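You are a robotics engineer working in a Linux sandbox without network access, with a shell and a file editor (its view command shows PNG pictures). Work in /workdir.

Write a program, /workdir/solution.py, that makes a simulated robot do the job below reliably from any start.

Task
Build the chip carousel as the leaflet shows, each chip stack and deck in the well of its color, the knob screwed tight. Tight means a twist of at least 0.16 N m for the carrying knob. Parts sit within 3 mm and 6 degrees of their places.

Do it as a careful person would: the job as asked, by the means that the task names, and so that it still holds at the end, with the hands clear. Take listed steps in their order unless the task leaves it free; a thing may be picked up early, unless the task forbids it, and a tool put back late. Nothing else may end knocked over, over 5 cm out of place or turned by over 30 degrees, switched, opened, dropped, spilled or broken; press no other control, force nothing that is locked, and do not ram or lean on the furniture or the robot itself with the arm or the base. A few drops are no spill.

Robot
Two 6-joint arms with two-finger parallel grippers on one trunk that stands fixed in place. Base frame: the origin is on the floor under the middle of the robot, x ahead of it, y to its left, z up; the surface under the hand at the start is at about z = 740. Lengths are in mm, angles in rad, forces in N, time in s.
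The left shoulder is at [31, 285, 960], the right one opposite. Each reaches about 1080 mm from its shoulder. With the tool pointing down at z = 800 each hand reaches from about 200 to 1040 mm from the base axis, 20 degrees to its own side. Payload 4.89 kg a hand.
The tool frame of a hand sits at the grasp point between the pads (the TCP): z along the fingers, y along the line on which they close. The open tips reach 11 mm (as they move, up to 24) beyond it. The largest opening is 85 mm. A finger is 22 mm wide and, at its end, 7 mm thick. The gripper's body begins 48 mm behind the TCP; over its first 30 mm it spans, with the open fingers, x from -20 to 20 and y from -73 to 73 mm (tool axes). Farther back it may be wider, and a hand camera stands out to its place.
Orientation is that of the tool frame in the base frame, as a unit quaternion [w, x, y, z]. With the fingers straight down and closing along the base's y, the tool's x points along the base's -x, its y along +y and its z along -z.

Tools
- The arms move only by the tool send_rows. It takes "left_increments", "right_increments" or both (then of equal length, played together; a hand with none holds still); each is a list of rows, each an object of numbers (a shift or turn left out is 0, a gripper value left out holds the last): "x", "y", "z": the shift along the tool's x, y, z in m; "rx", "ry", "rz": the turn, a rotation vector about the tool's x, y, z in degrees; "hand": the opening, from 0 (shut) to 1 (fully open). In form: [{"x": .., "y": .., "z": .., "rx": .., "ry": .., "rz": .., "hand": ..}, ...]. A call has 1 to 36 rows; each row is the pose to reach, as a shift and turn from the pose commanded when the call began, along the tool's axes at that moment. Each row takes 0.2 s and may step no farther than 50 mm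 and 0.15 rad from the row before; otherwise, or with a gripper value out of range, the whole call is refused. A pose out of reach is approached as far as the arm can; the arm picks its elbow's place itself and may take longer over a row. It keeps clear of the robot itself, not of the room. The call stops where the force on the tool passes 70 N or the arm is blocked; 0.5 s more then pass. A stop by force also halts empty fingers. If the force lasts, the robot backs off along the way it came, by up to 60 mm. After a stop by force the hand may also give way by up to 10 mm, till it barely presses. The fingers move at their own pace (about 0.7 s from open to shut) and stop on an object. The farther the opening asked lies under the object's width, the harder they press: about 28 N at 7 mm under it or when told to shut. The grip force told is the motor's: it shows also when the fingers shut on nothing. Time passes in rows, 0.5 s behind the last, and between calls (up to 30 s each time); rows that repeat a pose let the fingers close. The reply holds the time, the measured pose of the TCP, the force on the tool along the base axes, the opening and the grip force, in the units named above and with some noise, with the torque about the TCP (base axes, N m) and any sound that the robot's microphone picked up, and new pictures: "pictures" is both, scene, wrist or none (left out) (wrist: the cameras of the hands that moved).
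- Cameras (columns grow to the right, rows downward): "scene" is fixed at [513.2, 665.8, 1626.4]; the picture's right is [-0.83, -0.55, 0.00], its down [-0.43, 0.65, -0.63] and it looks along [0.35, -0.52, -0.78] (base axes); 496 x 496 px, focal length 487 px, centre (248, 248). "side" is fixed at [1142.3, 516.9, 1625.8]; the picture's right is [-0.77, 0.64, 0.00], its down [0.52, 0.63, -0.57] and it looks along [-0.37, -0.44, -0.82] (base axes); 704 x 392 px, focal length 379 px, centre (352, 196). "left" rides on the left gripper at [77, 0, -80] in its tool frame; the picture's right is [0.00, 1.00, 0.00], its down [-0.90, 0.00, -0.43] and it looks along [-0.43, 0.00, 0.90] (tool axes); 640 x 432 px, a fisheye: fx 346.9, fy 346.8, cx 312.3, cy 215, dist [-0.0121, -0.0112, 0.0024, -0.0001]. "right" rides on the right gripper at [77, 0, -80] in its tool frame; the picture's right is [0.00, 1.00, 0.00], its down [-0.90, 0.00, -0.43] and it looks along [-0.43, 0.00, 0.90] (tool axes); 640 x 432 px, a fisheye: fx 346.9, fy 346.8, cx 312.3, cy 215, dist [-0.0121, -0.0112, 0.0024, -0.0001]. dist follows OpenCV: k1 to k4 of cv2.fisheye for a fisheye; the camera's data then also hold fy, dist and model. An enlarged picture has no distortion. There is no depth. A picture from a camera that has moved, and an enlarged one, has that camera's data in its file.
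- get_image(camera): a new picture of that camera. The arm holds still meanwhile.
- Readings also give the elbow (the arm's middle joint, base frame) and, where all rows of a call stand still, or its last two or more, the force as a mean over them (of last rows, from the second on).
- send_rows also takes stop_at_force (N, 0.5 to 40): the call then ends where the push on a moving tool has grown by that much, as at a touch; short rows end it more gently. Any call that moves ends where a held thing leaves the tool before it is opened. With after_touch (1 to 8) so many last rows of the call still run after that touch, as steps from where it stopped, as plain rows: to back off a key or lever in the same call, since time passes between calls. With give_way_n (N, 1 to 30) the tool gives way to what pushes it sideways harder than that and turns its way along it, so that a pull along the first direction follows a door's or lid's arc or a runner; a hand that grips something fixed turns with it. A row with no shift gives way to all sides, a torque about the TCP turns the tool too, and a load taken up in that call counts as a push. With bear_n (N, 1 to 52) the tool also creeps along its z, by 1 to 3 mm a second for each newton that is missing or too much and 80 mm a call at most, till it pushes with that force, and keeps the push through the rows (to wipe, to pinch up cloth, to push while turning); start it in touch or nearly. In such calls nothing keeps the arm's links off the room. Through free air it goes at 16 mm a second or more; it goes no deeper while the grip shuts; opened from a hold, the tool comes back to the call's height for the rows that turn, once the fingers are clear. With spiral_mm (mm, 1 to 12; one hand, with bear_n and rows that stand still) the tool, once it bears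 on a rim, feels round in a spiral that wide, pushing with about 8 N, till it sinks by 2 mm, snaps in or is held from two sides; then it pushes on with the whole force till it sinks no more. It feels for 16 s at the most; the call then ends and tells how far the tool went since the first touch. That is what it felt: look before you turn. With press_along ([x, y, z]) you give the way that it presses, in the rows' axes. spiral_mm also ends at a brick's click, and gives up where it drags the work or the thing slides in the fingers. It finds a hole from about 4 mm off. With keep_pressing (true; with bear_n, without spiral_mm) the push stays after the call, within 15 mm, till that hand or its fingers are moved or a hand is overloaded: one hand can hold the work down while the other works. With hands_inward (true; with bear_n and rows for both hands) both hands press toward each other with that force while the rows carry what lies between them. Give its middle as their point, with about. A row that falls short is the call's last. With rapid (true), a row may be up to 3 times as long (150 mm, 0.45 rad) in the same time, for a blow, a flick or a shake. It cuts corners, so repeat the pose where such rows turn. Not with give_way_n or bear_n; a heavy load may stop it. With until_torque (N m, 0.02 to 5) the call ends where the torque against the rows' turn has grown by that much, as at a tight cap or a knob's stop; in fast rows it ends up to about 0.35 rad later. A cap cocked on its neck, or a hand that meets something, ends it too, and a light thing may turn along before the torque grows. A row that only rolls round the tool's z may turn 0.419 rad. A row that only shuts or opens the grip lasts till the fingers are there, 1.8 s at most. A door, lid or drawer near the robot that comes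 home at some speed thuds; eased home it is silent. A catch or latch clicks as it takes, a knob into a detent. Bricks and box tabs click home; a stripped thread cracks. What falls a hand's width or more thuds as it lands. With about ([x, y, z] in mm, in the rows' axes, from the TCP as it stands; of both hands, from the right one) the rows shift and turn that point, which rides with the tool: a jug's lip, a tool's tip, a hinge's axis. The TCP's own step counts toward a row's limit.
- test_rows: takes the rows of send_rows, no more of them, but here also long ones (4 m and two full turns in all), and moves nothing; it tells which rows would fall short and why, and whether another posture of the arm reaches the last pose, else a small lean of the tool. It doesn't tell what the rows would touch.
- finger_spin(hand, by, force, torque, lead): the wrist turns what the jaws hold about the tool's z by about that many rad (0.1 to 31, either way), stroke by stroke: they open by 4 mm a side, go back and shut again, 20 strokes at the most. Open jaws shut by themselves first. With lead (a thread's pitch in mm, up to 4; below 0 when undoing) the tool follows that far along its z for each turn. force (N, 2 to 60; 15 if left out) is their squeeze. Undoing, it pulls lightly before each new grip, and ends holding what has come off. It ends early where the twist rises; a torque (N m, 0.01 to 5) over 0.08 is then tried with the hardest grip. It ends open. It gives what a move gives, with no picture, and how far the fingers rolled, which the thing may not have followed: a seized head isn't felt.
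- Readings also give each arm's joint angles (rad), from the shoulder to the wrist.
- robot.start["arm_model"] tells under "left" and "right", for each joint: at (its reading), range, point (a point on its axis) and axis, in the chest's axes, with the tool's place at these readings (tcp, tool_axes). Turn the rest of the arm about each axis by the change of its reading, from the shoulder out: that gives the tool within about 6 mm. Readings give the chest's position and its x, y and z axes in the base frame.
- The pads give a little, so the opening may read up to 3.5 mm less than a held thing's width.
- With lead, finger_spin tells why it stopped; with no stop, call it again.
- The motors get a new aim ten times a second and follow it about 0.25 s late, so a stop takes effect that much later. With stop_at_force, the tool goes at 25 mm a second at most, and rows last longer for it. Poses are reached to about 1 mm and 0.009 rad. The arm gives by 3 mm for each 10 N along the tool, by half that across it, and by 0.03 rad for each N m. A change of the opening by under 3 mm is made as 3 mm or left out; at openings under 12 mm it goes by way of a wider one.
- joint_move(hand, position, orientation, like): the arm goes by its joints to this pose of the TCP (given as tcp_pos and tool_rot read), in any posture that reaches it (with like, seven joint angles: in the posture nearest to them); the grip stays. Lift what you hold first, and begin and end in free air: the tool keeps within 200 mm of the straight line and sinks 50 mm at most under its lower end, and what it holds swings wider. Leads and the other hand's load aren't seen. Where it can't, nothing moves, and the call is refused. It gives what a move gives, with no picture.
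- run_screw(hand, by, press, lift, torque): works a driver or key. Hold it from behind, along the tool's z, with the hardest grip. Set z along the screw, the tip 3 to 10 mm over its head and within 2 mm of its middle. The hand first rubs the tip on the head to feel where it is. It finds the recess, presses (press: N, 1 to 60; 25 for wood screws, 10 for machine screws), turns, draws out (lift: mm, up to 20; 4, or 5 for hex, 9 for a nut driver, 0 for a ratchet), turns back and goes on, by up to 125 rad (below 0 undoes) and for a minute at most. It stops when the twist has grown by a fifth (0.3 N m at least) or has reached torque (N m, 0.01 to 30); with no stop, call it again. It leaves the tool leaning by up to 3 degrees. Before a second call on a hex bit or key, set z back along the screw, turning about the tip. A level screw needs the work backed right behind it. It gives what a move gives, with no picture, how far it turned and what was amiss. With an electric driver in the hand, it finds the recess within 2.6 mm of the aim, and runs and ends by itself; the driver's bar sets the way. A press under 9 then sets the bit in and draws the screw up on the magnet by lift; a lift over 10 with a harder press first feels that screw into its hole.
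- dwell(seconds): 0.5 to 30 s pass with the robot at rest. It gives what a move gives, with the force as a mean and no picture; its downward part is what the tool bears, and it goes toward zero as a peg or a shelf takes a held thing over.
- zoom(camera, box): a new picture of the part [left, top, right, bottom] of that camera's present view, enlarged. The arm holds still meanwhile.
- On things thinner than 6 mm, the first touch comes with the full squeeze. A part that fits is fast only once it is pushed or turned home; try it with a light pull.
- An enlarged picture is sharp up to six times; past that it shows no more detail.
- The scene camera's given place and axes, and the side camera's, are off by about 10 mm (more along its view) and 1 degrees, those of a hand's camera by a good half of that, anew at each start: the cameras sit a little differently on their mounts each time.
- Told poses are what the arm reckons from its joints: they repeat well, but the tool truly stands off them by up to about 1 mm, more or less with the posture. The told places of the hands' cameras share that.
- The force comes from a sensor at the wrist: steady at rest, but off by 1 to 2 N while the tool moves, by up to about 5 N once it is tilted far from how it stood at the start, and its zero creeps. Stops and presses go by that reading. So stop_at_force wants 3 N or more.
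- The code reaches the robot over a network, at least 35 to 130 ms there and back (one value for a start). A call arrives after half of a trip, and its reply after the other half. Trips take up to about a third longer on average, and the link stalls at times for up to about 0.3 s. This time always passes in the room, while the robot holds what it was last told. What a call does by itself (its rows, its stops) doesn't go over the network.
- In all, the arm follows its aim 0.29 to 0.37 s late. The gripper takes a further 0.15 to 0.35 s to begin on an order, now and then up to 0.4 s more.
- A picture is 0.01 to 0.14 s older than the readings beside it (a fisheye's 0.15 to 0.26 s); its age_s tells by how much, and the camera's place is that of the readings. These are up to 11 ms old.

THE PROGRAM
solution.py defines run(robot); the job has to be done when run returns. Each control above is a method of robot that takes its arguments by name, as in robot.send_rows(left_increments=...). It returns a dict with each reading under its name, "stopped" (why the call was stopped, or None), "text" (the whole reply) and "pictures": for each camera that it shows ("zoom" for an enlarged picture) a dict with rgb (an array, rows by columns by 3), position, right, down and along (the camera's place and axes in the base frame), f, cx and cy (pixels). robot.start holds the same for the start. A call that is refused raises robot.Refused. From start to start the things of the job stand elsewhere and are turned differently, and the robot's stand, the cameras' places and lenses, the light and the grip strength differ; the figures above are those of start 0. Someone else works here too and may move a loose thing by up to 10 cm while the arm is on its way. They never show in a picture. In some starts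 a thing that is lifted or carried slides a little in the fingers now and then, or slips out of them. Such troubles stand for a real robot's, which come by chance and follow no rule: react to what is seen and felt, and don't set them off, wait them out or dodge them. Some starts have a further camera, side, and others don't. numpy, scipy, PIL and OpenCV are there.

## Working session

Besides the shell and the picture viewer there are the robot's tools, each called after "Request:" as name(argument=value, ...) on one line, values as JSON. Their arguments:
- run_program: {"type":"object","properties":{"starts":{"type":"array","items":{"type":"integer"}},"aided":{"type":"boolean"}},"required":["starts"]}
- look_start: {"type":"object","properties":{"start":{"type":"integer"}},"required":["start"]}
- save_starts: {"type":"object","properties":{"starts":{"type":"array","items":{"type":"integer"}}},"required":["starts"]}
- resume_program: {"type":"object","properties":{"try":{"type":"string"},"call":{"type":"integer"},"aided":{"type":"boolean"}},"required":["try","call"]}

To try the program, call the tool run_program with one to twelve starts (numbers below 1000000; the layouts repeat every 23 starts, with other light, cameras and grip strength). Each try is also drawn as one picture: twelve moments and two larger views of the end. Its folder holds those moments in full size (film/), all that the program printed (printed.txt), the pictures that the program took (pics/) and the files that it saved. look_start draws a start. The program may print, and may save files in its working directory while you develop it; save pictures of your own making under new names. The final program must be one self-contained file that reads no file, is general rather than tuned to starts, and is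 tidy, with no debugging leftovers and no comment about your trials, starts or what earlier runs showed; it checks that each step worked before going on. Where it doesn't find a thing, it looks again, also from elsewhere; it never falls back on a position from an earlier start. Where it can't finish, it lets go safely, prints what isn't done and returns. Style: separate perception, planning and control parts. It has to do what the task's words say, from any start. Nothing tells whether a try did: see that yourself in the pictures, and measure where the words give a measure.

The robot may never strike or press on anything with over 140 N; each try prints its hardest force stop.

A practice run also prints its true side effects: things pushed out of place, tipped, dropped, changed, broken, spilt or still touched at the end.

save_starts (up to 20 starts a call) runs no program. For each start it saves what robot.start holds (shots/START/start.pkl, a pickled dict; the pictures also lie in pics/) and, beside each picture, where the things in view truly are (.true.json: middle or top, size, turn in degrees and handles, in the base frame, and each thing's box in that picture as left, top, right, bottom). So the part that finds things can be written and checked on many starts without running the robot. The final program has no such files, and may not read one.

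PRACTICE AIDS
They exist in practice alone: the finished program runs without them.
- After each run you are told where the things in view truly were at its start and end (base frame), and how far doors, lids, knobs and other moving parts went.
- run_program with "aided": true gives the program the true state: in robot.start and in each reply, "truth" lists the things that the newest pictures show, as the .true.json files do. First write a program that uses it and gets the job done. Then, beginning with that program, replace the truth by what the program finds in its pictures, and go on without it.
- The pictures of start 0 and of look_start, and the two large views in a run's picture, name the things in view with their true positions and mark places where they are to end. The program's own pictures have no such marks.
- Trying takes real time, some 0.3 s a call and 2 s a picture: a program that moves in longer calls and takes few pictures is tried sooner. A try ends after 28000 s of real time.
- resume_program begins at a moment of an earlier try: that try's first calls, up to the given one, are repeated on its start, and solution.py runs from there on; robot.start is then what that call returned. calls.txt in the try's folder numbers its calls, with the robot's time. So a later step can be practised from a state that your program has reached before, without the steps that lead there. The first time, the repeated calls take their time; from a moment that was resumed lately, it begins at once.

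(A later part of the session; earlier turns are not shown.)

View /workdir/tmp/m0.png

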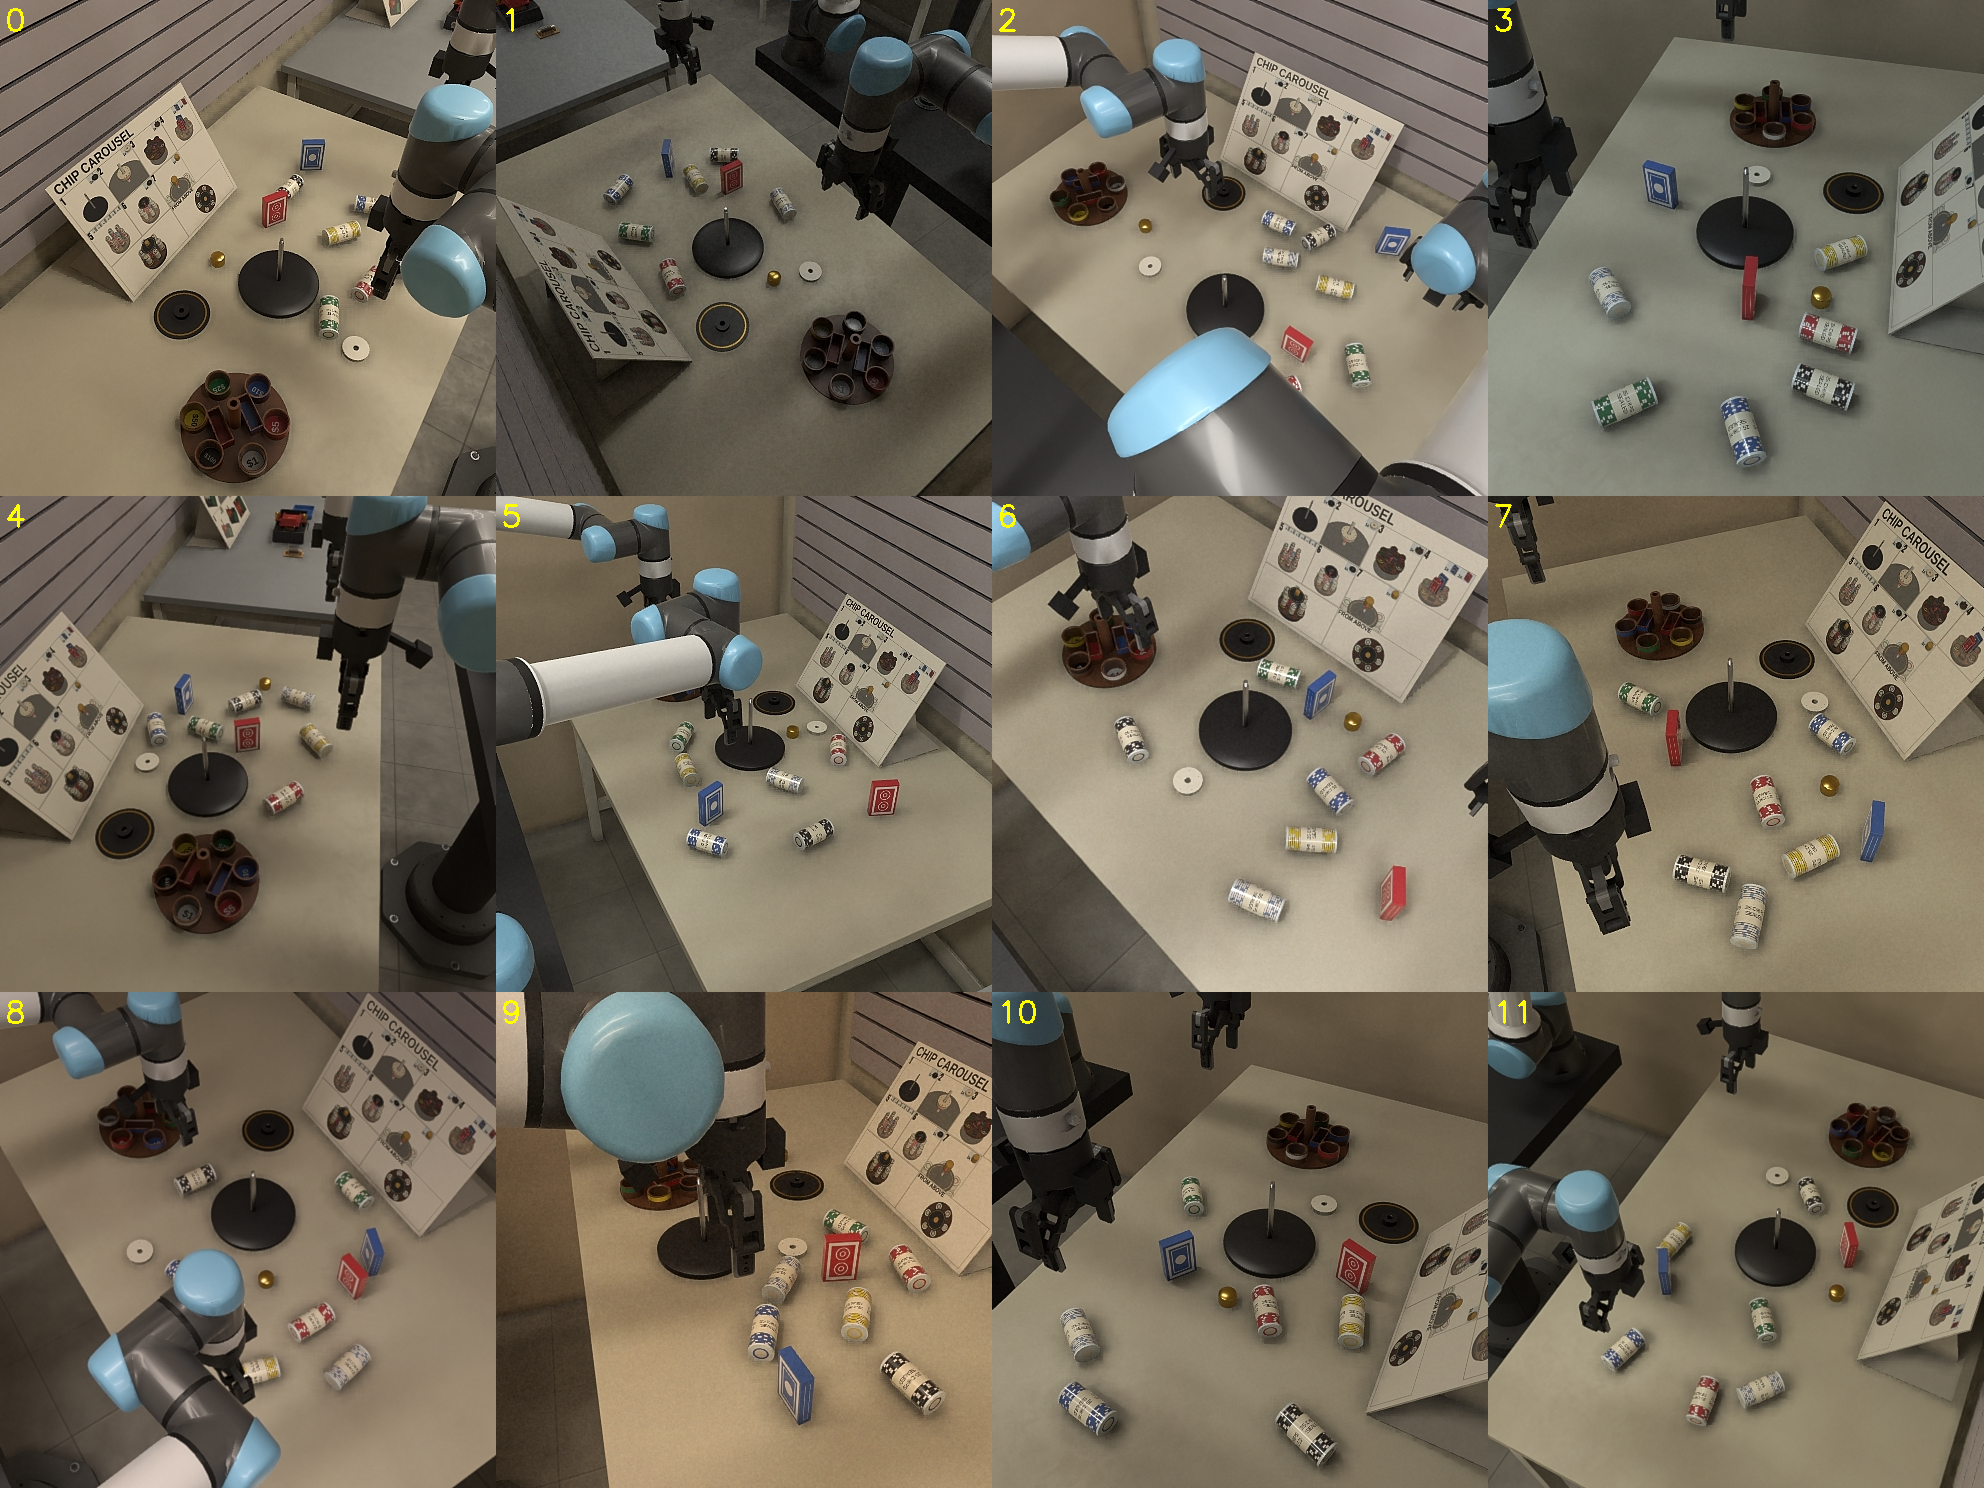

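View /workdir/tmp/m1.png

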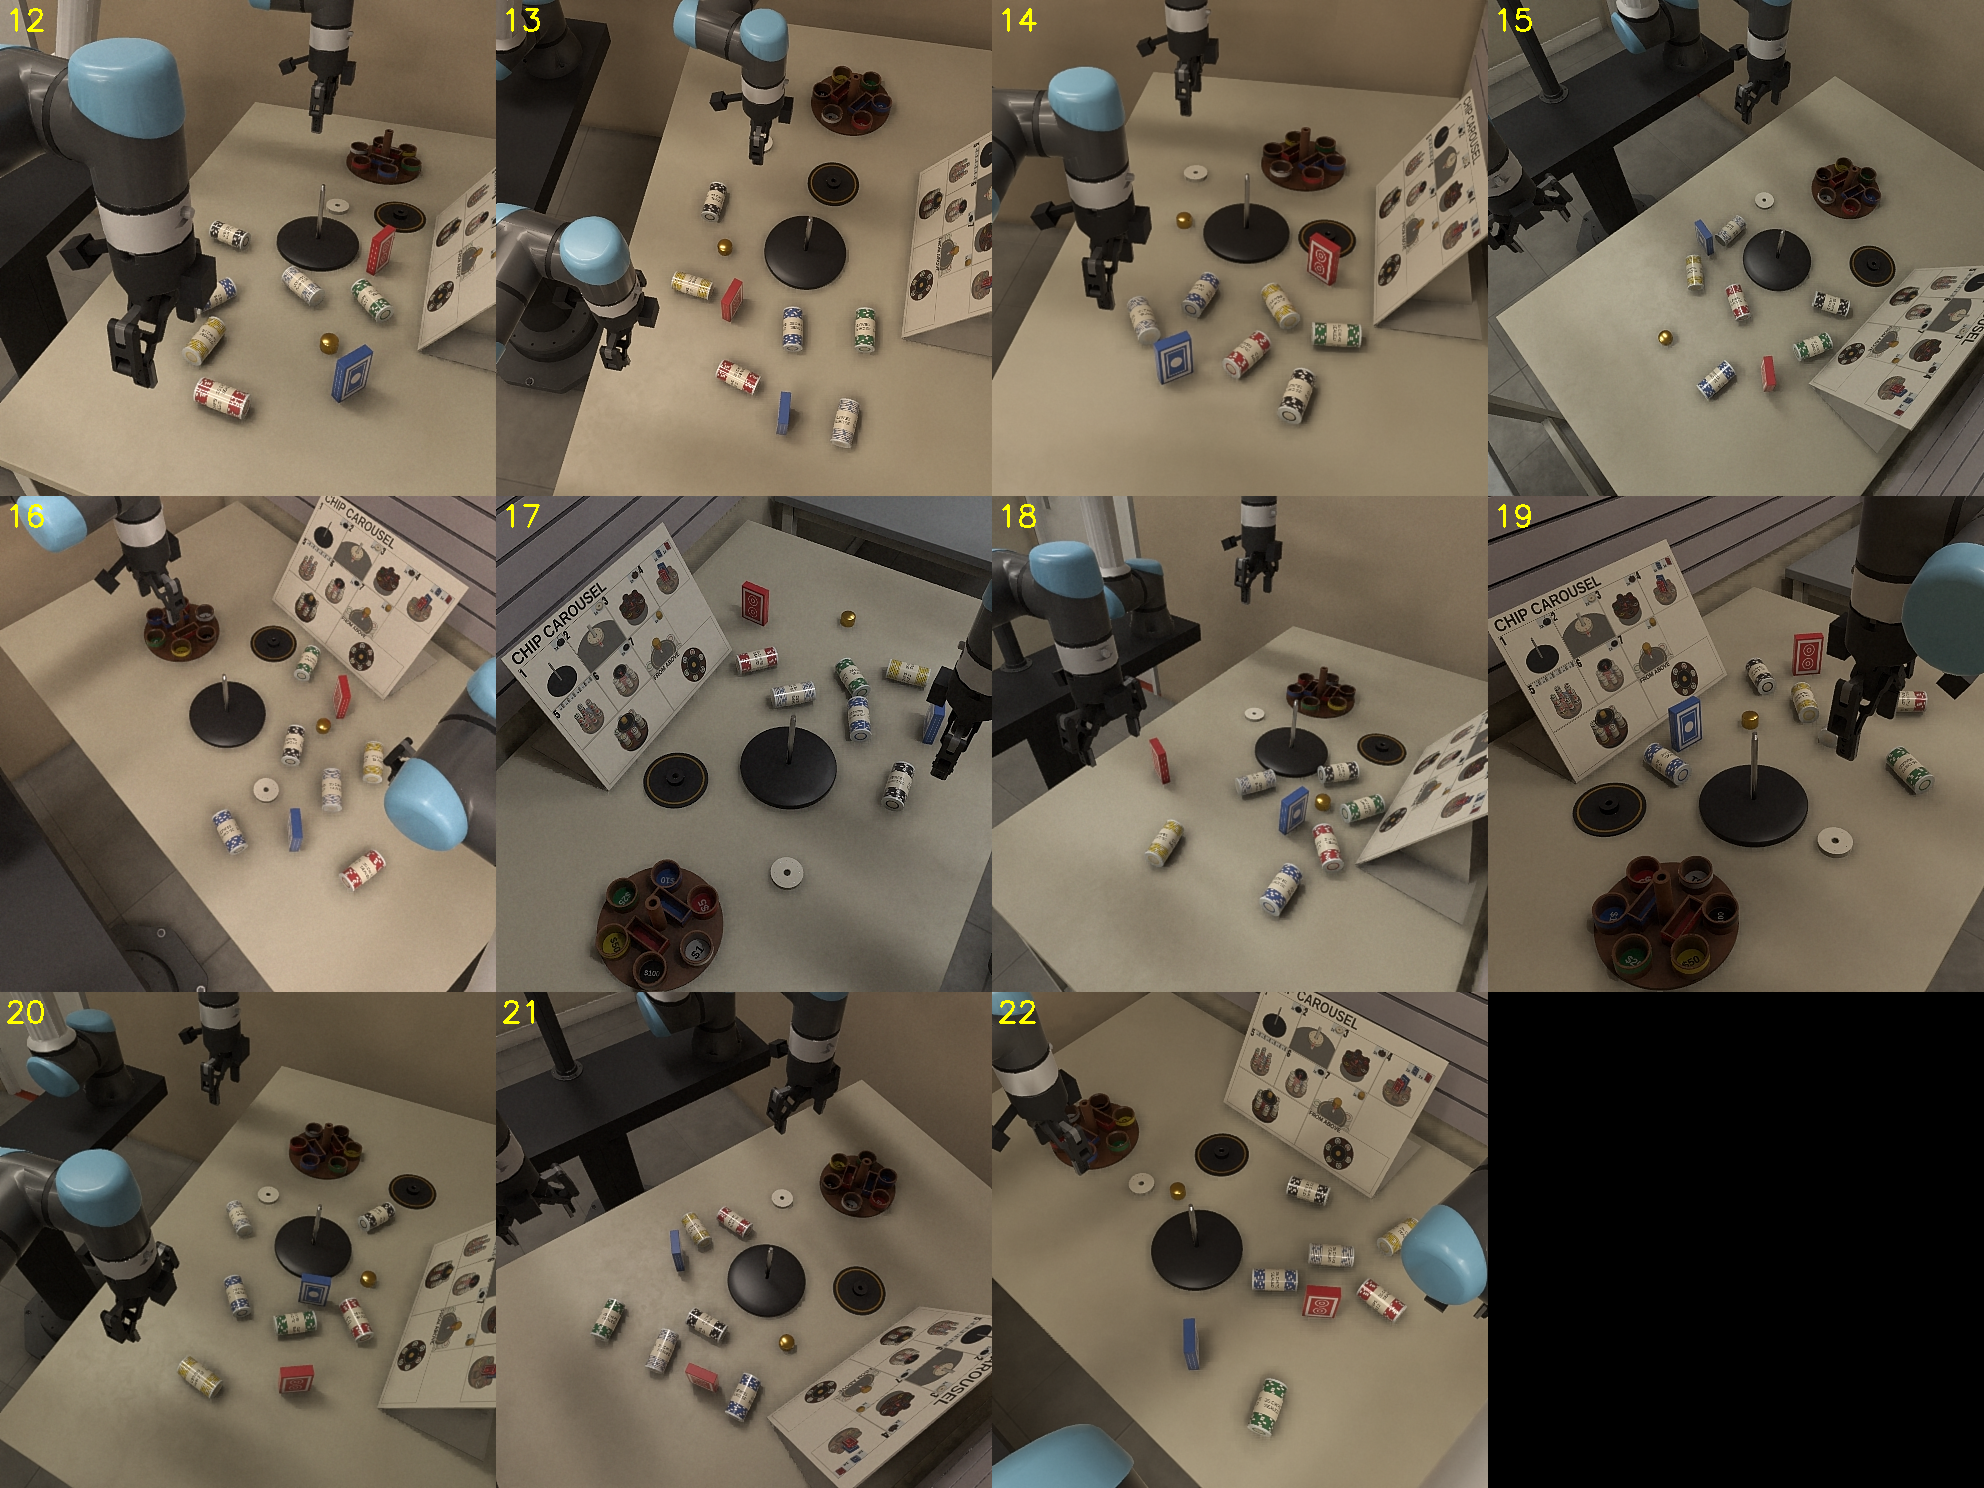

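```bash
cd /workdir; cat > tmp/tr.py <<'E'
import json,glob,numpy as np
allv={}
for s in range(23):
    T={}
    for f in glob.glob(f'shots/{s}/pics/*.true.json'):
        for t in json.load(open(f))['things']:
            T[(t['name'],tuple(t['centre']))]=t
    print(s,len(T),' | '.join(f"{t['name'].split()[-1]} {t['centre'][0]:.0f},{t['centre'][1]:.0f} {t['yaw']:.0f}" for k,t in sorted(T.items())))
    for t in T.values(): allv.setdefault(t['name'],[]).append(t['centre']+t['size']+[t['tilt']]+t['foot_top_z'])
for k,v in allv.items():
    v=np.array(v); print(k,v.min(0),v.max(0))
E
python3 tmp/tr.py
cat > solution.py <<'E'
import numpy as np, cv2
def save(n,p): cv2.imwrite(n+'.png',p['rgb'][:,:,::-1])
def run(robot):
    for n,c,b in [('leaf','scene',[40,80,240,300]),('leaf1','scene',[45,140,145,240]),('leaf2','scene',[120,85,220,185]),('leaf3','scene',[80,200,180,300]),('leaf4','scene',[140,140,240,240]),
                  ('drum','scene',[175,365,295,485]),('foot','scene',[230,230,330,330]),('cov','scene',[145,240,245,340]),('race','scene',[300,285,385,370])]:
        r=robot.zoom(camera=c,box=b)
        p=r['pictures']['zoom']; print(n,r['text'],p['rgb'].shape,{k:v for k,v in p.items() if k!='rgb'})
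        save(n,p)
    print(dir(robot))
E
```

```text
0 13 race 591,155 1 | deck 912,-56 61 | deck 932,-282 -145 | foot 805,100 -90 | knob 954,123 -128 | drum 709,412 149 | stack 602,-98 26 | stack 633,2 173 | stack 668,127 -154 | stack 726,-221 -70 | stack 749,-97 146 | stack 930,-158 -159 | cover 936,280 -77
1 13 race 587,228 169 | deck 580,-108 -3 | deck 681,-273 52 | foot 705,50 -90 | knob 671,193 170 | drum 665,436 35 | stack 512,30 -14 | stack 531,-215 -127 | stack 650,-184 -9 | stack 840,-277 117 | stack 866,51 169 | stack 870,-117 44 | cover 838,218 -94
2 14 race 477,166 -151 | deck 519,-231 -88 | deck 883,-265 120 | foot 505,-47 -39 | knob 555,259 -124 | drum 537,450 -32 | stack 424,-256 -50 | stack 573,-354 -48 | stack 689,-71 29 | stack 702,-217 22 | stack 771,-9 -173 | stack 797,-110 70 | cover 771,176 -82 | leaflet 957,55 -90
3 13 race 727,364 -94 | deck 564,249 170 | deck 782,46 -83 | foot 738,206 -89 | knob 895,83 108 | drum 720,567 -77 | stack 556,3 44 | stack 652,-172 -50 | stack 822,-174 -150 | stack 914,10 82 | stack 915,181 -53 | stack 918,-82 -101 | cover 923,364 -170
4 13 race 910,170 -90 | deck 692,74 23 | deck 883,-39 -97 | foot 755,200 -90 | knob 693,-167 122 | drum 695,425 79 | stack 532,31 -135 | stack 582,218 -43 | stack 595,-115 -104 | stack 729,-73 133 | stack 803,45 77 | stack 921,73 29 | cover 888,358 -93
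5 13 race 955,150 -153 | deck 560,-44 20 | deck 919,-195 -21 | foot 755,150 -90 | knob 884,156 123 | drum 702,528 151 | stack 515,-128 42 | stack 569,120 176 | stack 608,251 -131 | stack 733,-205 96 | stack 764,-20 -144 | stack 944,28 148 | cover 912,312 -87
6 13 race 551,144 -52 | deck 630,-245 36 | deck 841,85 178 | foot 705,150 -90 | knob 861,13 18 | drum 645,496 -118 | stack 480,-97 21 | stack 530,279 159 | stack 618,-91 41 | stack 711,-55 -9 | stack 836,-73 80 | stack 841,188 23 | cover 872,309 -91
7 13 race 973,22 -167 | deck 678,2 70 | deck 916,-294 -123 | foot 805,50 -90 | knob 908,-172 164 | drum 746,355 55 | stack 644,-253 54 | stack 648,144 -124 | stack 688,-342 -32 | stack 790,-167 -6 | stack 815,-286 95 | stack 961,-73 -159 | cover 975,163 -82
8 13 race 559,199 94 | deck 871,-99 -89 | deck 937,-77 -111 | foot 805,150 -90 | knob 739,2 -69 | drum 726,499 146 | stack 604,85 14 | stack 615,-149 73 | stack 742,284 85 | stack 759,-125 -146 | stack 762,-234 100 | stack 1011,72 1 | cover 958,323 -92
9 13 race 807,64 -47 | deck 681,-250 -82 | deck 854,-32 166 | foot 653,127 92 | knob 910,394 -57 | drum 624,375 12 | stack 682,-127 -27 | stack 751,-24 -43 | stack 833,-139 -33 | stack 844,-280 -166 | stack 921,75 -154 | stack 969,-69 172 | cover 901,273 174
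10 13 race 792,360 71 | deck 621,67 -124 | deck 912,188 160 | foot 736,211 -84 | knob 731,49 164 | drum 675,554 -89 | stack 542,243 36 | stack 557,-136 -123 | stack 651,-231 -98 | stack 807,48 34 | stack 942,95 16 | stack 947,-119 70 | cover 927,376 -86
11 13 race 722,358 5 | deck 629,-17 -60 | deck 951,215 -58 | foot 806,158 -85 | knob 968,113 -42 | drum 875,577 75 | stack 598,74 172 | stack 636,-198 -15 | stack 820,327 -139 | stack 827,-221 11 | stack 856,-17 -143 | stack 915,-155 -46 | cover 959,373 -102
12 14 race 715,350 21 | deck 842,170 68 | deck 850,-154 -126 | foot 705,200 -90 | knob 798,-75 -93 | drum 785,591 165 | stack 521,141 77 | stack 562,-43 -34 | stack 592,-152 -10 | stack 666,-250 -74 | stack 716,41 57 | stack 850,49 42 | cover 861,364 -91 | leaflet 1040,179 -89
13 13 race 617,287 77 | deck 632,-147 73 | deck 773,-358 94 | foot 763,14 -100 | knob 588,-10 -5 | drum 815,451 -124 | stack 540,-117 -97 | stack 542,96 -180 | stack 674,-296 -105 | stack 765,-176 5 | stack 893,-347 -6 | stack 911,-150 -177 | cover 802,205 -116
14 13 race 596,387 -58 | deck 678,-172 36 | deck 905,105 144 | foot 742,204 -90 | knob 607,214 127 | drum 836,467 -129 | stack 598,-78 30 | stack 687,1 -15 | stack 793,-124 148 | stack 836,-3 27 | stack 886,-194 -11 | stack 941,-55 -85 | cover 909,216 -93
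15 13 race 635,226 15 | deck 629,6 -11 | deck 982,-120 142 | foot 790,116 -91 | knob 755,-230 29 | drum 770,429 -103 | stack 649,81 -177 | stack 677,-71 54 | stack 811,-46 66 | stack 910,-207 -2 | stack 969,118 -70 | stack 1009,6 -23 | cover 975,288 -93
16 13 race 571,43 -96 | deck 543,-70 -129 | deck 842,88 -127 | foot 633,247 13 | knob 775,73 71 | drum 707,523 -6 | stack 450,19 -13 | stack 595,-208 -95 | stack 671,-52 -30 | stack 685,79 -143 | stack 786,-66 129 | stack 869,223 116 | cover 860,335 -90
17 13 race 707,440 61 | deck 608,37 107 | deck 1062,-70 178 | foot 805,250 -90 | knob 876,-168 -174 | drum 837,617 176 | stack 611,196 4 | stack 697,-72 -73 | stack 734,91 28 | stack 790,1 -130 | stack 875,101 -46 | stack 985,55 -42 | cover 971,380 -86
18 13 race 589,276 153 | deck 548,-43 -26 | deck 867,8 -103 | foot 749,203 -89 | knob 893,93 -176 | drum 694,462 95 | stack 698,-187 18 | stack 747,50 -33 | stack 882,188 138 | stack 931,-137 12 | stack 956,-12 41 | stack 970,119 -34 | cover 926,347 -78
19 13 race 587,249 -151 | deck 885,-131 -134 | deck 930,205 81 | foot 737,259 -93 | knob 872,88 -65 | drum 699,510 -82 | stack 564,41 62 | stack 662,-135 124 | stack 723,13 6 | stack 814,-14 -136 | stack 906,285 83 | stack 937,-36 -119 | cover 919,410 -79
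20 13 race 641,299 -81 | deck 857,70 16 | deck 898,-120 32 | foot 805,200 -90 | knob 949,170 -55 | drum 711,512 138 | stack 615,188 -133 | stack 712,-3 43 | stack 732,-190 119 | stack 848,-5 126 | stack 911,342 -31 | stack 958,59 -133 | cover 966,481 171
21 13 race 596,267 71 | deck 597,-38 154 | deck 867,-141 -147 | foot 755,100 -90 | knob 899,46 -30 | drum 672,458 -57 | stack 559,33 86 | stack 592,122 -117 | stack 642,-241 -143 | stack 767,-179 -54 | stack 772,-73 -64 | stack 938,-93 -152 | cover 896,260 -85
22 13 race 666,275 -108 | deck 473,-67 45 | deck 683,-183 127 | foot 630,77 -89 | knob 702,202 -79 | drum 693,460 98 | stack 485,-228 -70 | stack 673,-85 40 | stack 771,-258 -1 | stack 786,-132 36 | stack 878,-5 20 | stack 909,-207 -102 | cover 841,206 26
carousel foot [505. -47. 818. 180. 180. 156.   0. 740. 896.] [806. 259. 818. 180. 180. 156.   0. 740. 896.]
ball race [477.  22. 745.  52.  52.  10.   0. 740. 750.] [973. 440. 745.  52.  52.  10.   0. 740. 750.]
chip stack [ 424. -354.  760.   39.   39.   83.   90.  740.  779.] [1011.  342.  760.   39.   39.   83.   90.  740.  779.]
card deck [ 473. -358.  785.   59.   19.   91.    0.  740.  831.] [1062.  249.  785.   59.   19.   91.    0.  740.  831.]
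chip drum [537. 355. 790. 195. 194. 100.   0. 740. 840.] [875. 617. 790. 195. 194. 100.   0. 740. 840.]
deck cover [771. 163. 748. 116. 116.  16.   0. 740. 756.] [975. 481. 748. 116. 116.  16.   0. 740. 756.]
carrying knob [ 555. -230.  753.   32.   32.   26.    0.  740.  766.] [968. 394. 753.  32.  32.  26.   0. 740. 766.]
leaflet [ 957.   55.  873.  420.  193.  265.    0.  740. 1005.] [1040.  179.  873.  420.  193.  265.    0.  740. 1005.]
```

Request:
run_program(starts=[0], aided=true)

```text
start 0: the program ran to its end; ended at 1 s after 9 calls; force stops 0; side effects: none; picture: runs/003_start0/film.png
truly, at the start (base frame, mm): carousel foot middle [805.0, 100.0, 818.0], turned -90.0 degrees; ball race middle [591.0, 155.0, 745.0], turned 1.0 degrees; chip stack middle [602.0, -98.0, 760.0], turned 26.0 degrees; chip stack middle [633.0, 2.0, 760.0], turned 173.0 degrees; chip stack middle [726.0, -221.0, 760.0], turned -70.0 degrees; chip stack middle [668.0, 127.0, 760.0], turned -154.0 degrees; chip stack middle [749.0, -97.0, 760.0], turned 146.0 degrees; chip stack middle [930.0, -158.0, 760.0], turned -159.0 degrees; card deck middle [912.0, -56.0, 785.0], turned 61.0 degrees; card deck middle [932.0, -282.0, 785.0], turned -145.0 degrees; chip drum middle [709.0, 412.0, 790.0], turned 149.0 degrees; deck cover middle [936.0, 280.0, 748.0], turned -77.0 degrees; carrying knob middle [954.0, 123.0, 753.0], turned -128.0 degrees
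truly, at the end (base frame, mm): carousel foot middle [805.0, 100.0, 818.0], turned -90.0 degrees; ball race middle [591.0, 155.0, 745.0], turned 1.0 degrees; chip stack middle [602.0, -98.0, 760.0], turned 26.0 degrees; chip stack middle [633.0, 2.0, 760.0], turned 173.0 degrees; chip stack middle [726.0, -221.0, 760.0], turned -70.0 degrees; chip stack middle [668.0, 127.0, 760.0], turned -154.0 degrees; chip stack middle [749.0, -97.0, 760.0], turned 146.0 degrees; chip stack middle [930.0, -158.0, 760.0], turned -159.0 degrees; card deck middle [912.0, -56.0, 785.0], turned 61.0 degrees; card deck middle [932.0, -282.0, 785.0], turned -145.0 degrees; chip drum middle [709.0, 412.0, 790.0], turned 149.0 degrees; deck cover middle [936.0, 280.0, 748.0], turned -77.0 degrees; carrying knob middle [954.0, 123.0, 753.0], turned -128.0 degrees
d cy of its own (496, 496, 3) {'position': array([ 513.2,  665.8, 1626.4]), 'right': array([-0.833 , -0.5532,  0.    ]), 'down': array([-0.431,  0.649, -0.627]), 'along': array([ 0.3469, -0.5223, -0.779 ]), 'f': 2415.2, 'cx': 634.9, 'cy': 808.5, 'age_s': 0.047}
leaf3 4.96 times; it has an f, cx and cy of its own (496, 496, 3) {'position': array([ 513.2,  665.8, 1626.4]), 'right': array([-0.833 , -0.5532,  0.    ]), 'down': array([-0.431,  0.649, -0.627]), 'along': array([ 0.3469, -0.5223, -0.779 ]), 'f': 2415.2, 'cx': 833.3, 'cy': 238.1, 'age_s': 0.027}
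leaf4 4.96 times; it has an f, cx and cy of its own (496, 496, 3) {'position': array([ 513.2,  665.8, 1626.4]), 'right': array([-0.833 , -0.5532,  0.    ]), 'down': array([-0.431,  0.649, -0.627]), 'along': array([ 0.3469, -0.5223, -0.779 ]), 'f': 2415.2, 'cx': 535.7, 'cy': 535.7, 'age_s': 0.04}
drum 4.13 times; it has an f, cx and cy of its own (496, 496, 3) {'position': array([ 513.2,  665.8, 1626.4]), 'right': array([-0.833 , -0.5532,  0.    ]), 'down': array([-0.431,  0.649, -0.627]), 'along': array([ 0.3469, -0.5223, -0.779 ]), 'f': 2012.7, 'cx': 301.7, 'cy': -483.6, 'age_s': 0.03}
foot 4.96 times; it has an f, cx and cy of its own (496, 496, 3) {'position': array([ 513.2,  665.8, 1626.4]), 'right': array([-0.833 , -0.5532,  0.    ]), 'down': array([-0.431,  0.649, -0.627]), 'along': array([ 0.3469, -0.5223, -0.779 ]), 'f': 2415.2, 'cx': 89.3, 'cy': 89.3, 'age_s': 0.019}
cov 4.96 times; it has an f, cx and cy of its own (496, 496, 3) {'position': array([ 513.2,  665.8, 1626.4]), 'right': array([-0.833 , -0.5532,  0.    ]), 'down': array([-0.431,  0.649, -0.627]), 'along': array([ 0.3469, -0.5223, -0.779 ]), 'f': 2415.2, 'cx': 510.9, 'cy': 39.7, 'age_s': 0.042}
race 5.84 times; it has an f, cx and cy of its own (496, 496, 3) {'position': array([ 513.2,  665.8, 1626.4]), 'right': array([-0.833 , -0.5532,  0.    ]), 'down': array([-0.431,  0.649, -0.627]), 'along': array([ 0.3469, -0.5223, -0.779 ]), 'f': 2841.5, 'cx': -303.4, 'cy': -215.9, 'age_s': 0.042}
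['Refused', '__class__', '__delattr__', '__dict__', '__dir__', '__doc__', '__eq__', '__firstlineno__', '__format__', '__ge__', '__getattr__', '__getattribute__', '__getstate__', '__gt__', '__hash__', '__init__', '__init_subclass__', '__le__', '__lt__', '__module__', '__ne__', '__new__', '__reduce__', '__reduce_ex__', '__repr__', '__setattr__', '__sizeof__', '__static_attributes__', '__str__', '__subclasshook__', '__weakref__', '_answer', '_n', 'start']
```

```bash
cd /workdir; ls -R runs/003_start0; cat runs/003_start0/calls.txt; cd runs/003_start0; python3 -c "
import cv2,numpy as np,glob
f=lambda n: cv2.imread(glob.glob('**/'+n+'.png',recursive=True)[0])
cv2.imwrite('/workdir/tmp/a.png',np.vstack([np.hstack([f('leaf1'),f('leaf2'),f('leaf')]),np.hstack([f('leaf3'),f('leaf4'),f('drum')]),np.hstack([f('foot'),f('cov'),f('race')])]))"
```

```text
runs/003_start0:
calls.txt
cov.png
drum.png
film
film.png
foot.png
leaf.png
leaf1.png
leaf2.png
leaf3.png
leaf4.png
pics
printed.txt
race.png
solution.py

runs/003_start0/film:
00_0s.png
01_0s.png
02_0s.png
03_0s.png
04_0s.png
05_0s.png
06_1s.png
07_1s.png
08_1s.png
09_1s.png
10_1s.png
11_1s.png

runs/003_start0/pics:
000_left.json
000_left.png
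000_right.json
000_right.png
000_scene.json
000_scene.png
000_side.json
000_side.png
001_zoom.json
001_zoom.png
002_zoom.json
002_zoom.png
003_zoom.json
003_zoom.png
004_zoom.json
004_zoom.png
005_zoom.json
005_zoom.png
006_zoom.json
006_zoom.png
007_zoom.json
007_zoom.png
008_zoom.json
008_zoom.png
009_zoom.json
009_zoom.png
1 0.1 s zoom
2 0.1 s zoom
3 0.2 s zoom
4 0.3 s zoom
5 0.4 s zoom
6 0.5 s zoom
7 0.6 s zoom
8 0.7 s zoom
9 0.8 s zoom
```

View /workdir/tmp/a.png

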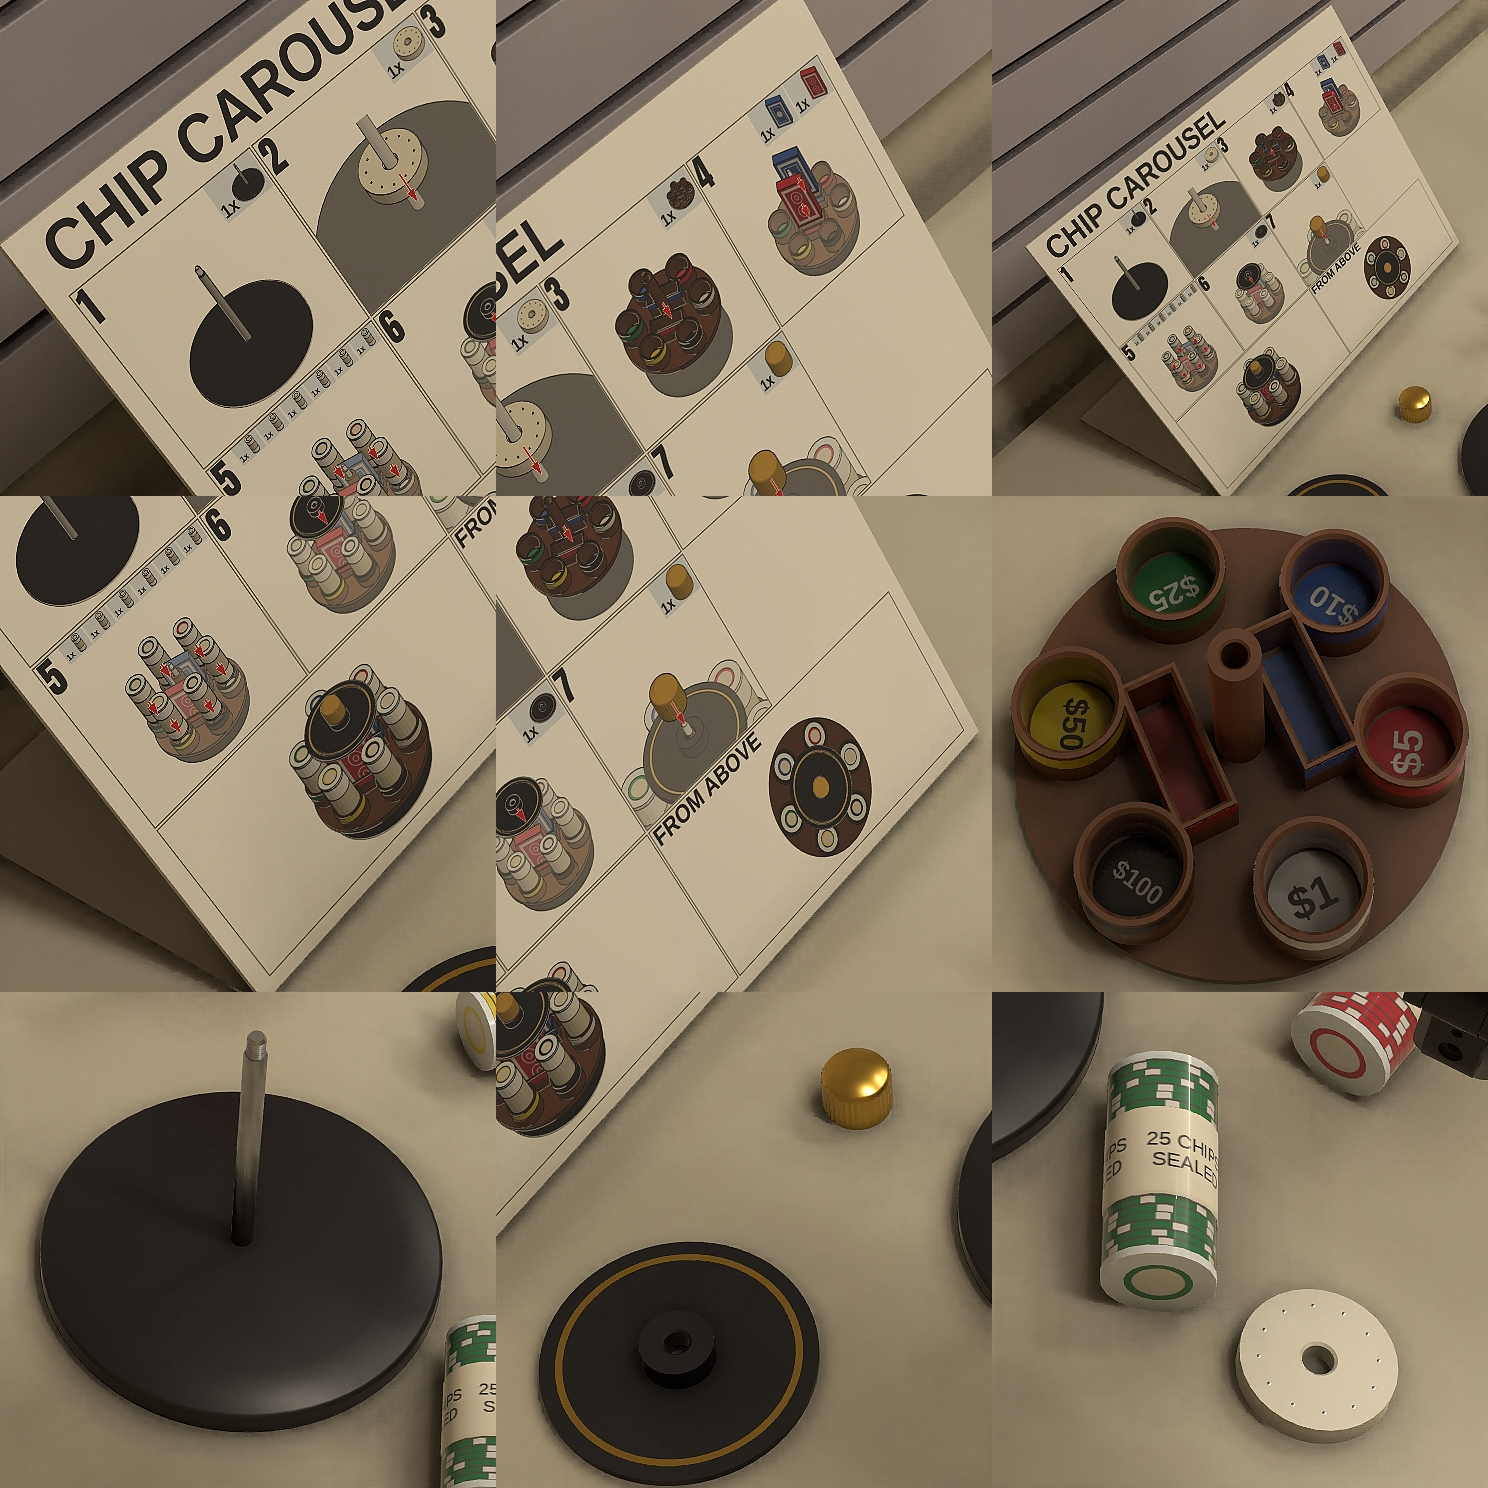

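View /workdir/runs/003_start0/film.png

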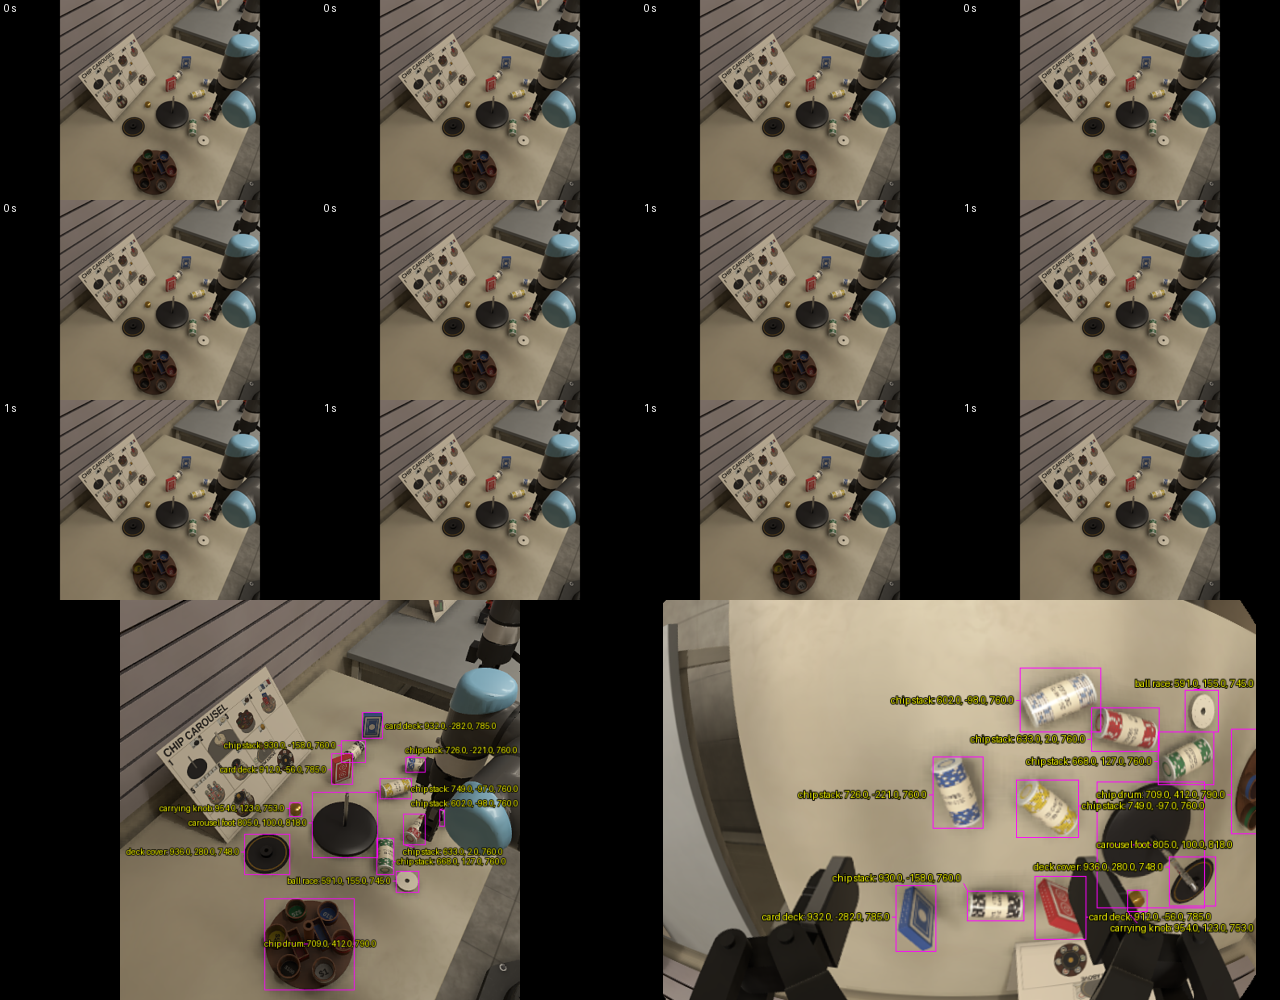

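```bash
cd /workdir; cat > tmp/k.py <<'E'
import pickle,json,glob,numpy as np
from scipy.spatial.transform import Rotation as Ro
np.set_printoptions(precision=4,suppress=True,linewidth=200)
for s in range(0,23,3):
    d=pickle.load(open(f'shots/{s}/start.pkl','rb'))
    for h in ('left','right'):
        q=d[h+'_tool_rot']; R=Ro.from_quat([*q[1:],q[0]]).as_matrix(); p=d['pictures'][h]
        m=d['arm_model'][h]
        print(s,h,R.T@(p['position']-d[h+'_tcp_pos']),R.T@p['along'],R.T@p['right'],m['point'][0],p['cx'],p['cy'],np.array(m['tcp'])+d['chest position']-d[h+'_tcp_pos'])
out=[]
for s in range(23):
    T={}
    for f in glob.glob(f'shots/{s}/pics/*.true.json'):
        for t in json.load(open(f))['things']: T[(t['name'],tuple(t['centre']))]=t
    for t in T.values():
        c=np.array(t['centre'][:2]); dl=np.hypot(*(c-[60,420])); dr=np.hypot(*(c-[60,-420]))
        if t['name']!='leaflet' and min(dl,dr)>915: out.append((round(min(dl,dr)),s,t['name'],t['centre'][:2],t['yaw']))
for o in sorted(out)[::-1]: print(o)
E
python3 tmp/k.py
```

```text
0 left [ 76.7      0.043  -78.5002] [-0.4294 -0.0004  0.9032] [-0.0013  1.     -0.0002] [60.0, 420.0, 0.0] 312.3 215.0 [-0.2  0.  -0.1]
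0 right [ 76.1   0.1 -80.3] [-0.4307 -0.0011  0.9025] [-0.0009  1.      0.0008] [60.0, -420.0, 0.0] 312.3 215.0 [-0.2  0.1  0.1]
3 left [ 77.2006  -0.2456 -78.3   ] [-0.4319  0.0006  0.9019] [ 0.0002  1.     -0.0006] [60.0, 420.0, 0.0] 312.3 215.0 [-0.  -0.4  0.1]
3 right [ 78.2   0.5 -80.1] [-0.4321 -0.0002  0.9018] [-0.0004  1.      0.0001] [60.0, -420.0, 0.0] 312.3 215.0 [-0.2 -0.1 -0.1]
6 left [ 76.9425   0.254  -78.654 ] [-0.4302 -0.0012  0.9028] [-0.0009  1.      0.0008] [60.0, 420.0, 0.0] 312.3 215.0 [-0.1  0.   0. ]
6 right [ 79.3978   1.1588 -78.7   ] [-0.4299 -0.0016  0.9029] [-0.      1.      0.0016] [60.0, -420.0, 0.0] 312.3 215.0 [ 0.   0.1 -0.2]
9 left [ 76.9   0.2 -78.4] [-0.4311 -0.0021  0.9023] [-0.0004  1.      0.0021] [60.0, 420.0, 0.0] 312.3 215.0 [-0.1  0.1  0.1]
9 right [ 76.7   1.  -80.5] [-0.4303 -0.002   0.9027] [-0.0007  1.      0.002 ] [60.0, -420.0, 0.0] 312.3 215.0 [0.  0.2 0.3]
12 left [ 75.1  -0.3 -75.7] [-0.4297  0.0002  0.903 ] [-0.0003  1.     -0.0003] [60.0, 420.0, 0.0] 312.3 215.0 [0.  0.2 0. ]
12 right [ 76.3     -0.2598 -79.8996] [-0.4296  0.0006  0.9031] [ 0.      1.     -0.0007] [60.0, -420.0, 0.0] 312.3 215.0 [ 0.   0.2 -0.2]
15 left [ 77.0883  -0.0431 -78.0095] [-0.4295  0.0007  0.903 ] [ 0.0017  1.     -0.    ] [60.0, 420.0, 0.0] 312.3 215.0 [-0.1 -0.2 -0.2]
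15 right [ 78.2392   0.2    -80.4566] [-0.4295  0.002   0.9031] [ 0.0019  1.     -0.0013] [60.0, -420.0, 0.0] 312.3 215.0 [-0.2  0.1 -0.1]
18 left [ 76.5     0.053 -78.5  ] [-0.4305  0.0009  0.9026] [-0.0013  1.     -0.0016] [60.0, 420.0, 0.0] 312.3 215.0 [-0.3  0.2  0. ]
18 right [ 75.9605  -0.1085 -80.048 ] [-0.4309  0.0012  0.9023] [-0.0009  1.     -0.0019] [60.0, -420.0, 0.0] 312.3 215.0 [-0.1  0.   0. ]
21 left [ 76.7     -0.0568 -78.4   ] [-0.4294 -0.0006  0.9031] [0.0028 1.     0.002 ] [60.0, 420.0, 0.0] 312.3 215.0 [-0.1 -0.2  0.1]
21 right [ 76.2   0.7 -80.3] [-0.4297 -0.0007  0.903 ] [0.0026 1.     0.0021] [60.0, -420.0, 0.0] 312.3 215.0 [-0.2  0.1 -0.1]
(1061, 17, 'card deck', [1062.0, -70.0], 178.0)
(1035, 15, 'chip stack', [1009.0, 6.0], -23.0)
(1013, 8, 'chip stack', [1011.0, 72.0], 1.0)
(996, 7, 'ball race', [973.0, 22.0], -167.0)
(994, 17, 'chip stack', [985.0, 55.0], -42.0)
(985, 18, 'chip stack', [956.0, -12.0], 41.0)
(974, 9, 'chip stack', [969.0, -69.0], 172.0)
(970, 15, 'card deck', [982.0, -120.0], 142.0)
(968, 20, 'chip stack', [958.0, 59.0], -133.0)
(967, 5, 'chip stack', [944.0, 28.0], 148.0)
(966, 7, 'chip stack', [961.0, -73.0], -159.0)
(958, 18, 'chip stack', [970.0, 119.0], -34.0)
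(958, 15, 'chip stack', [969.0, 118.0], -70.0)
(958, 11, 'carrying knob', [968.0, 113.0], -42.0)
(957, 19, 'chip stack', [937.0, -36.0], -119.0)
(954, 14, 'chip stack', [941.0, -55.0], -85.0)
(950, 7, 'deck cover', [975.0, 163.0], -82.0)
(947, 3, 'chip stack', [914.0, 10.0], 82.0)
(942, 8, 'card deck', [937.0, -77.0], -111.0)
(942, 0, 'carrying knob', [954.0, 123.0], -128.0)
(940, 10, 'chip stack', [942.0, 95.0], 16.0)
(937, 21, 'chip stack', [938.0, -93.0], -152.0)
(937, 10, 'chip stack', [947.0, -119.0], 70.0)
(935, 5, 'ball race', [955.0, 150.0], -153.0)
(928, 9, 'chip stack', [921.0, 75.0], -154.0)
(928, 4, 'chip stack', [921.0, 73.0], 29.0)
(926, 0, 'card deck', [912.0, -56.0], 61.0)
(924, 15, 'deck cover', [975.0, 288.0], -93.0)
(923, 20, 'carrying knob', [949.0, 170.0], -55.0)
(922, 3, 'chip stack', [918.0, -82.0], -101.0)
(919, 21, 'carrying knob', [899.0, 46.0], -30.0)
(917, 22, 'chip stack', [878.0, -5.0], 20.0)
(916, 18, 'chip stack', [931.0, -137.0], 12.0)
```

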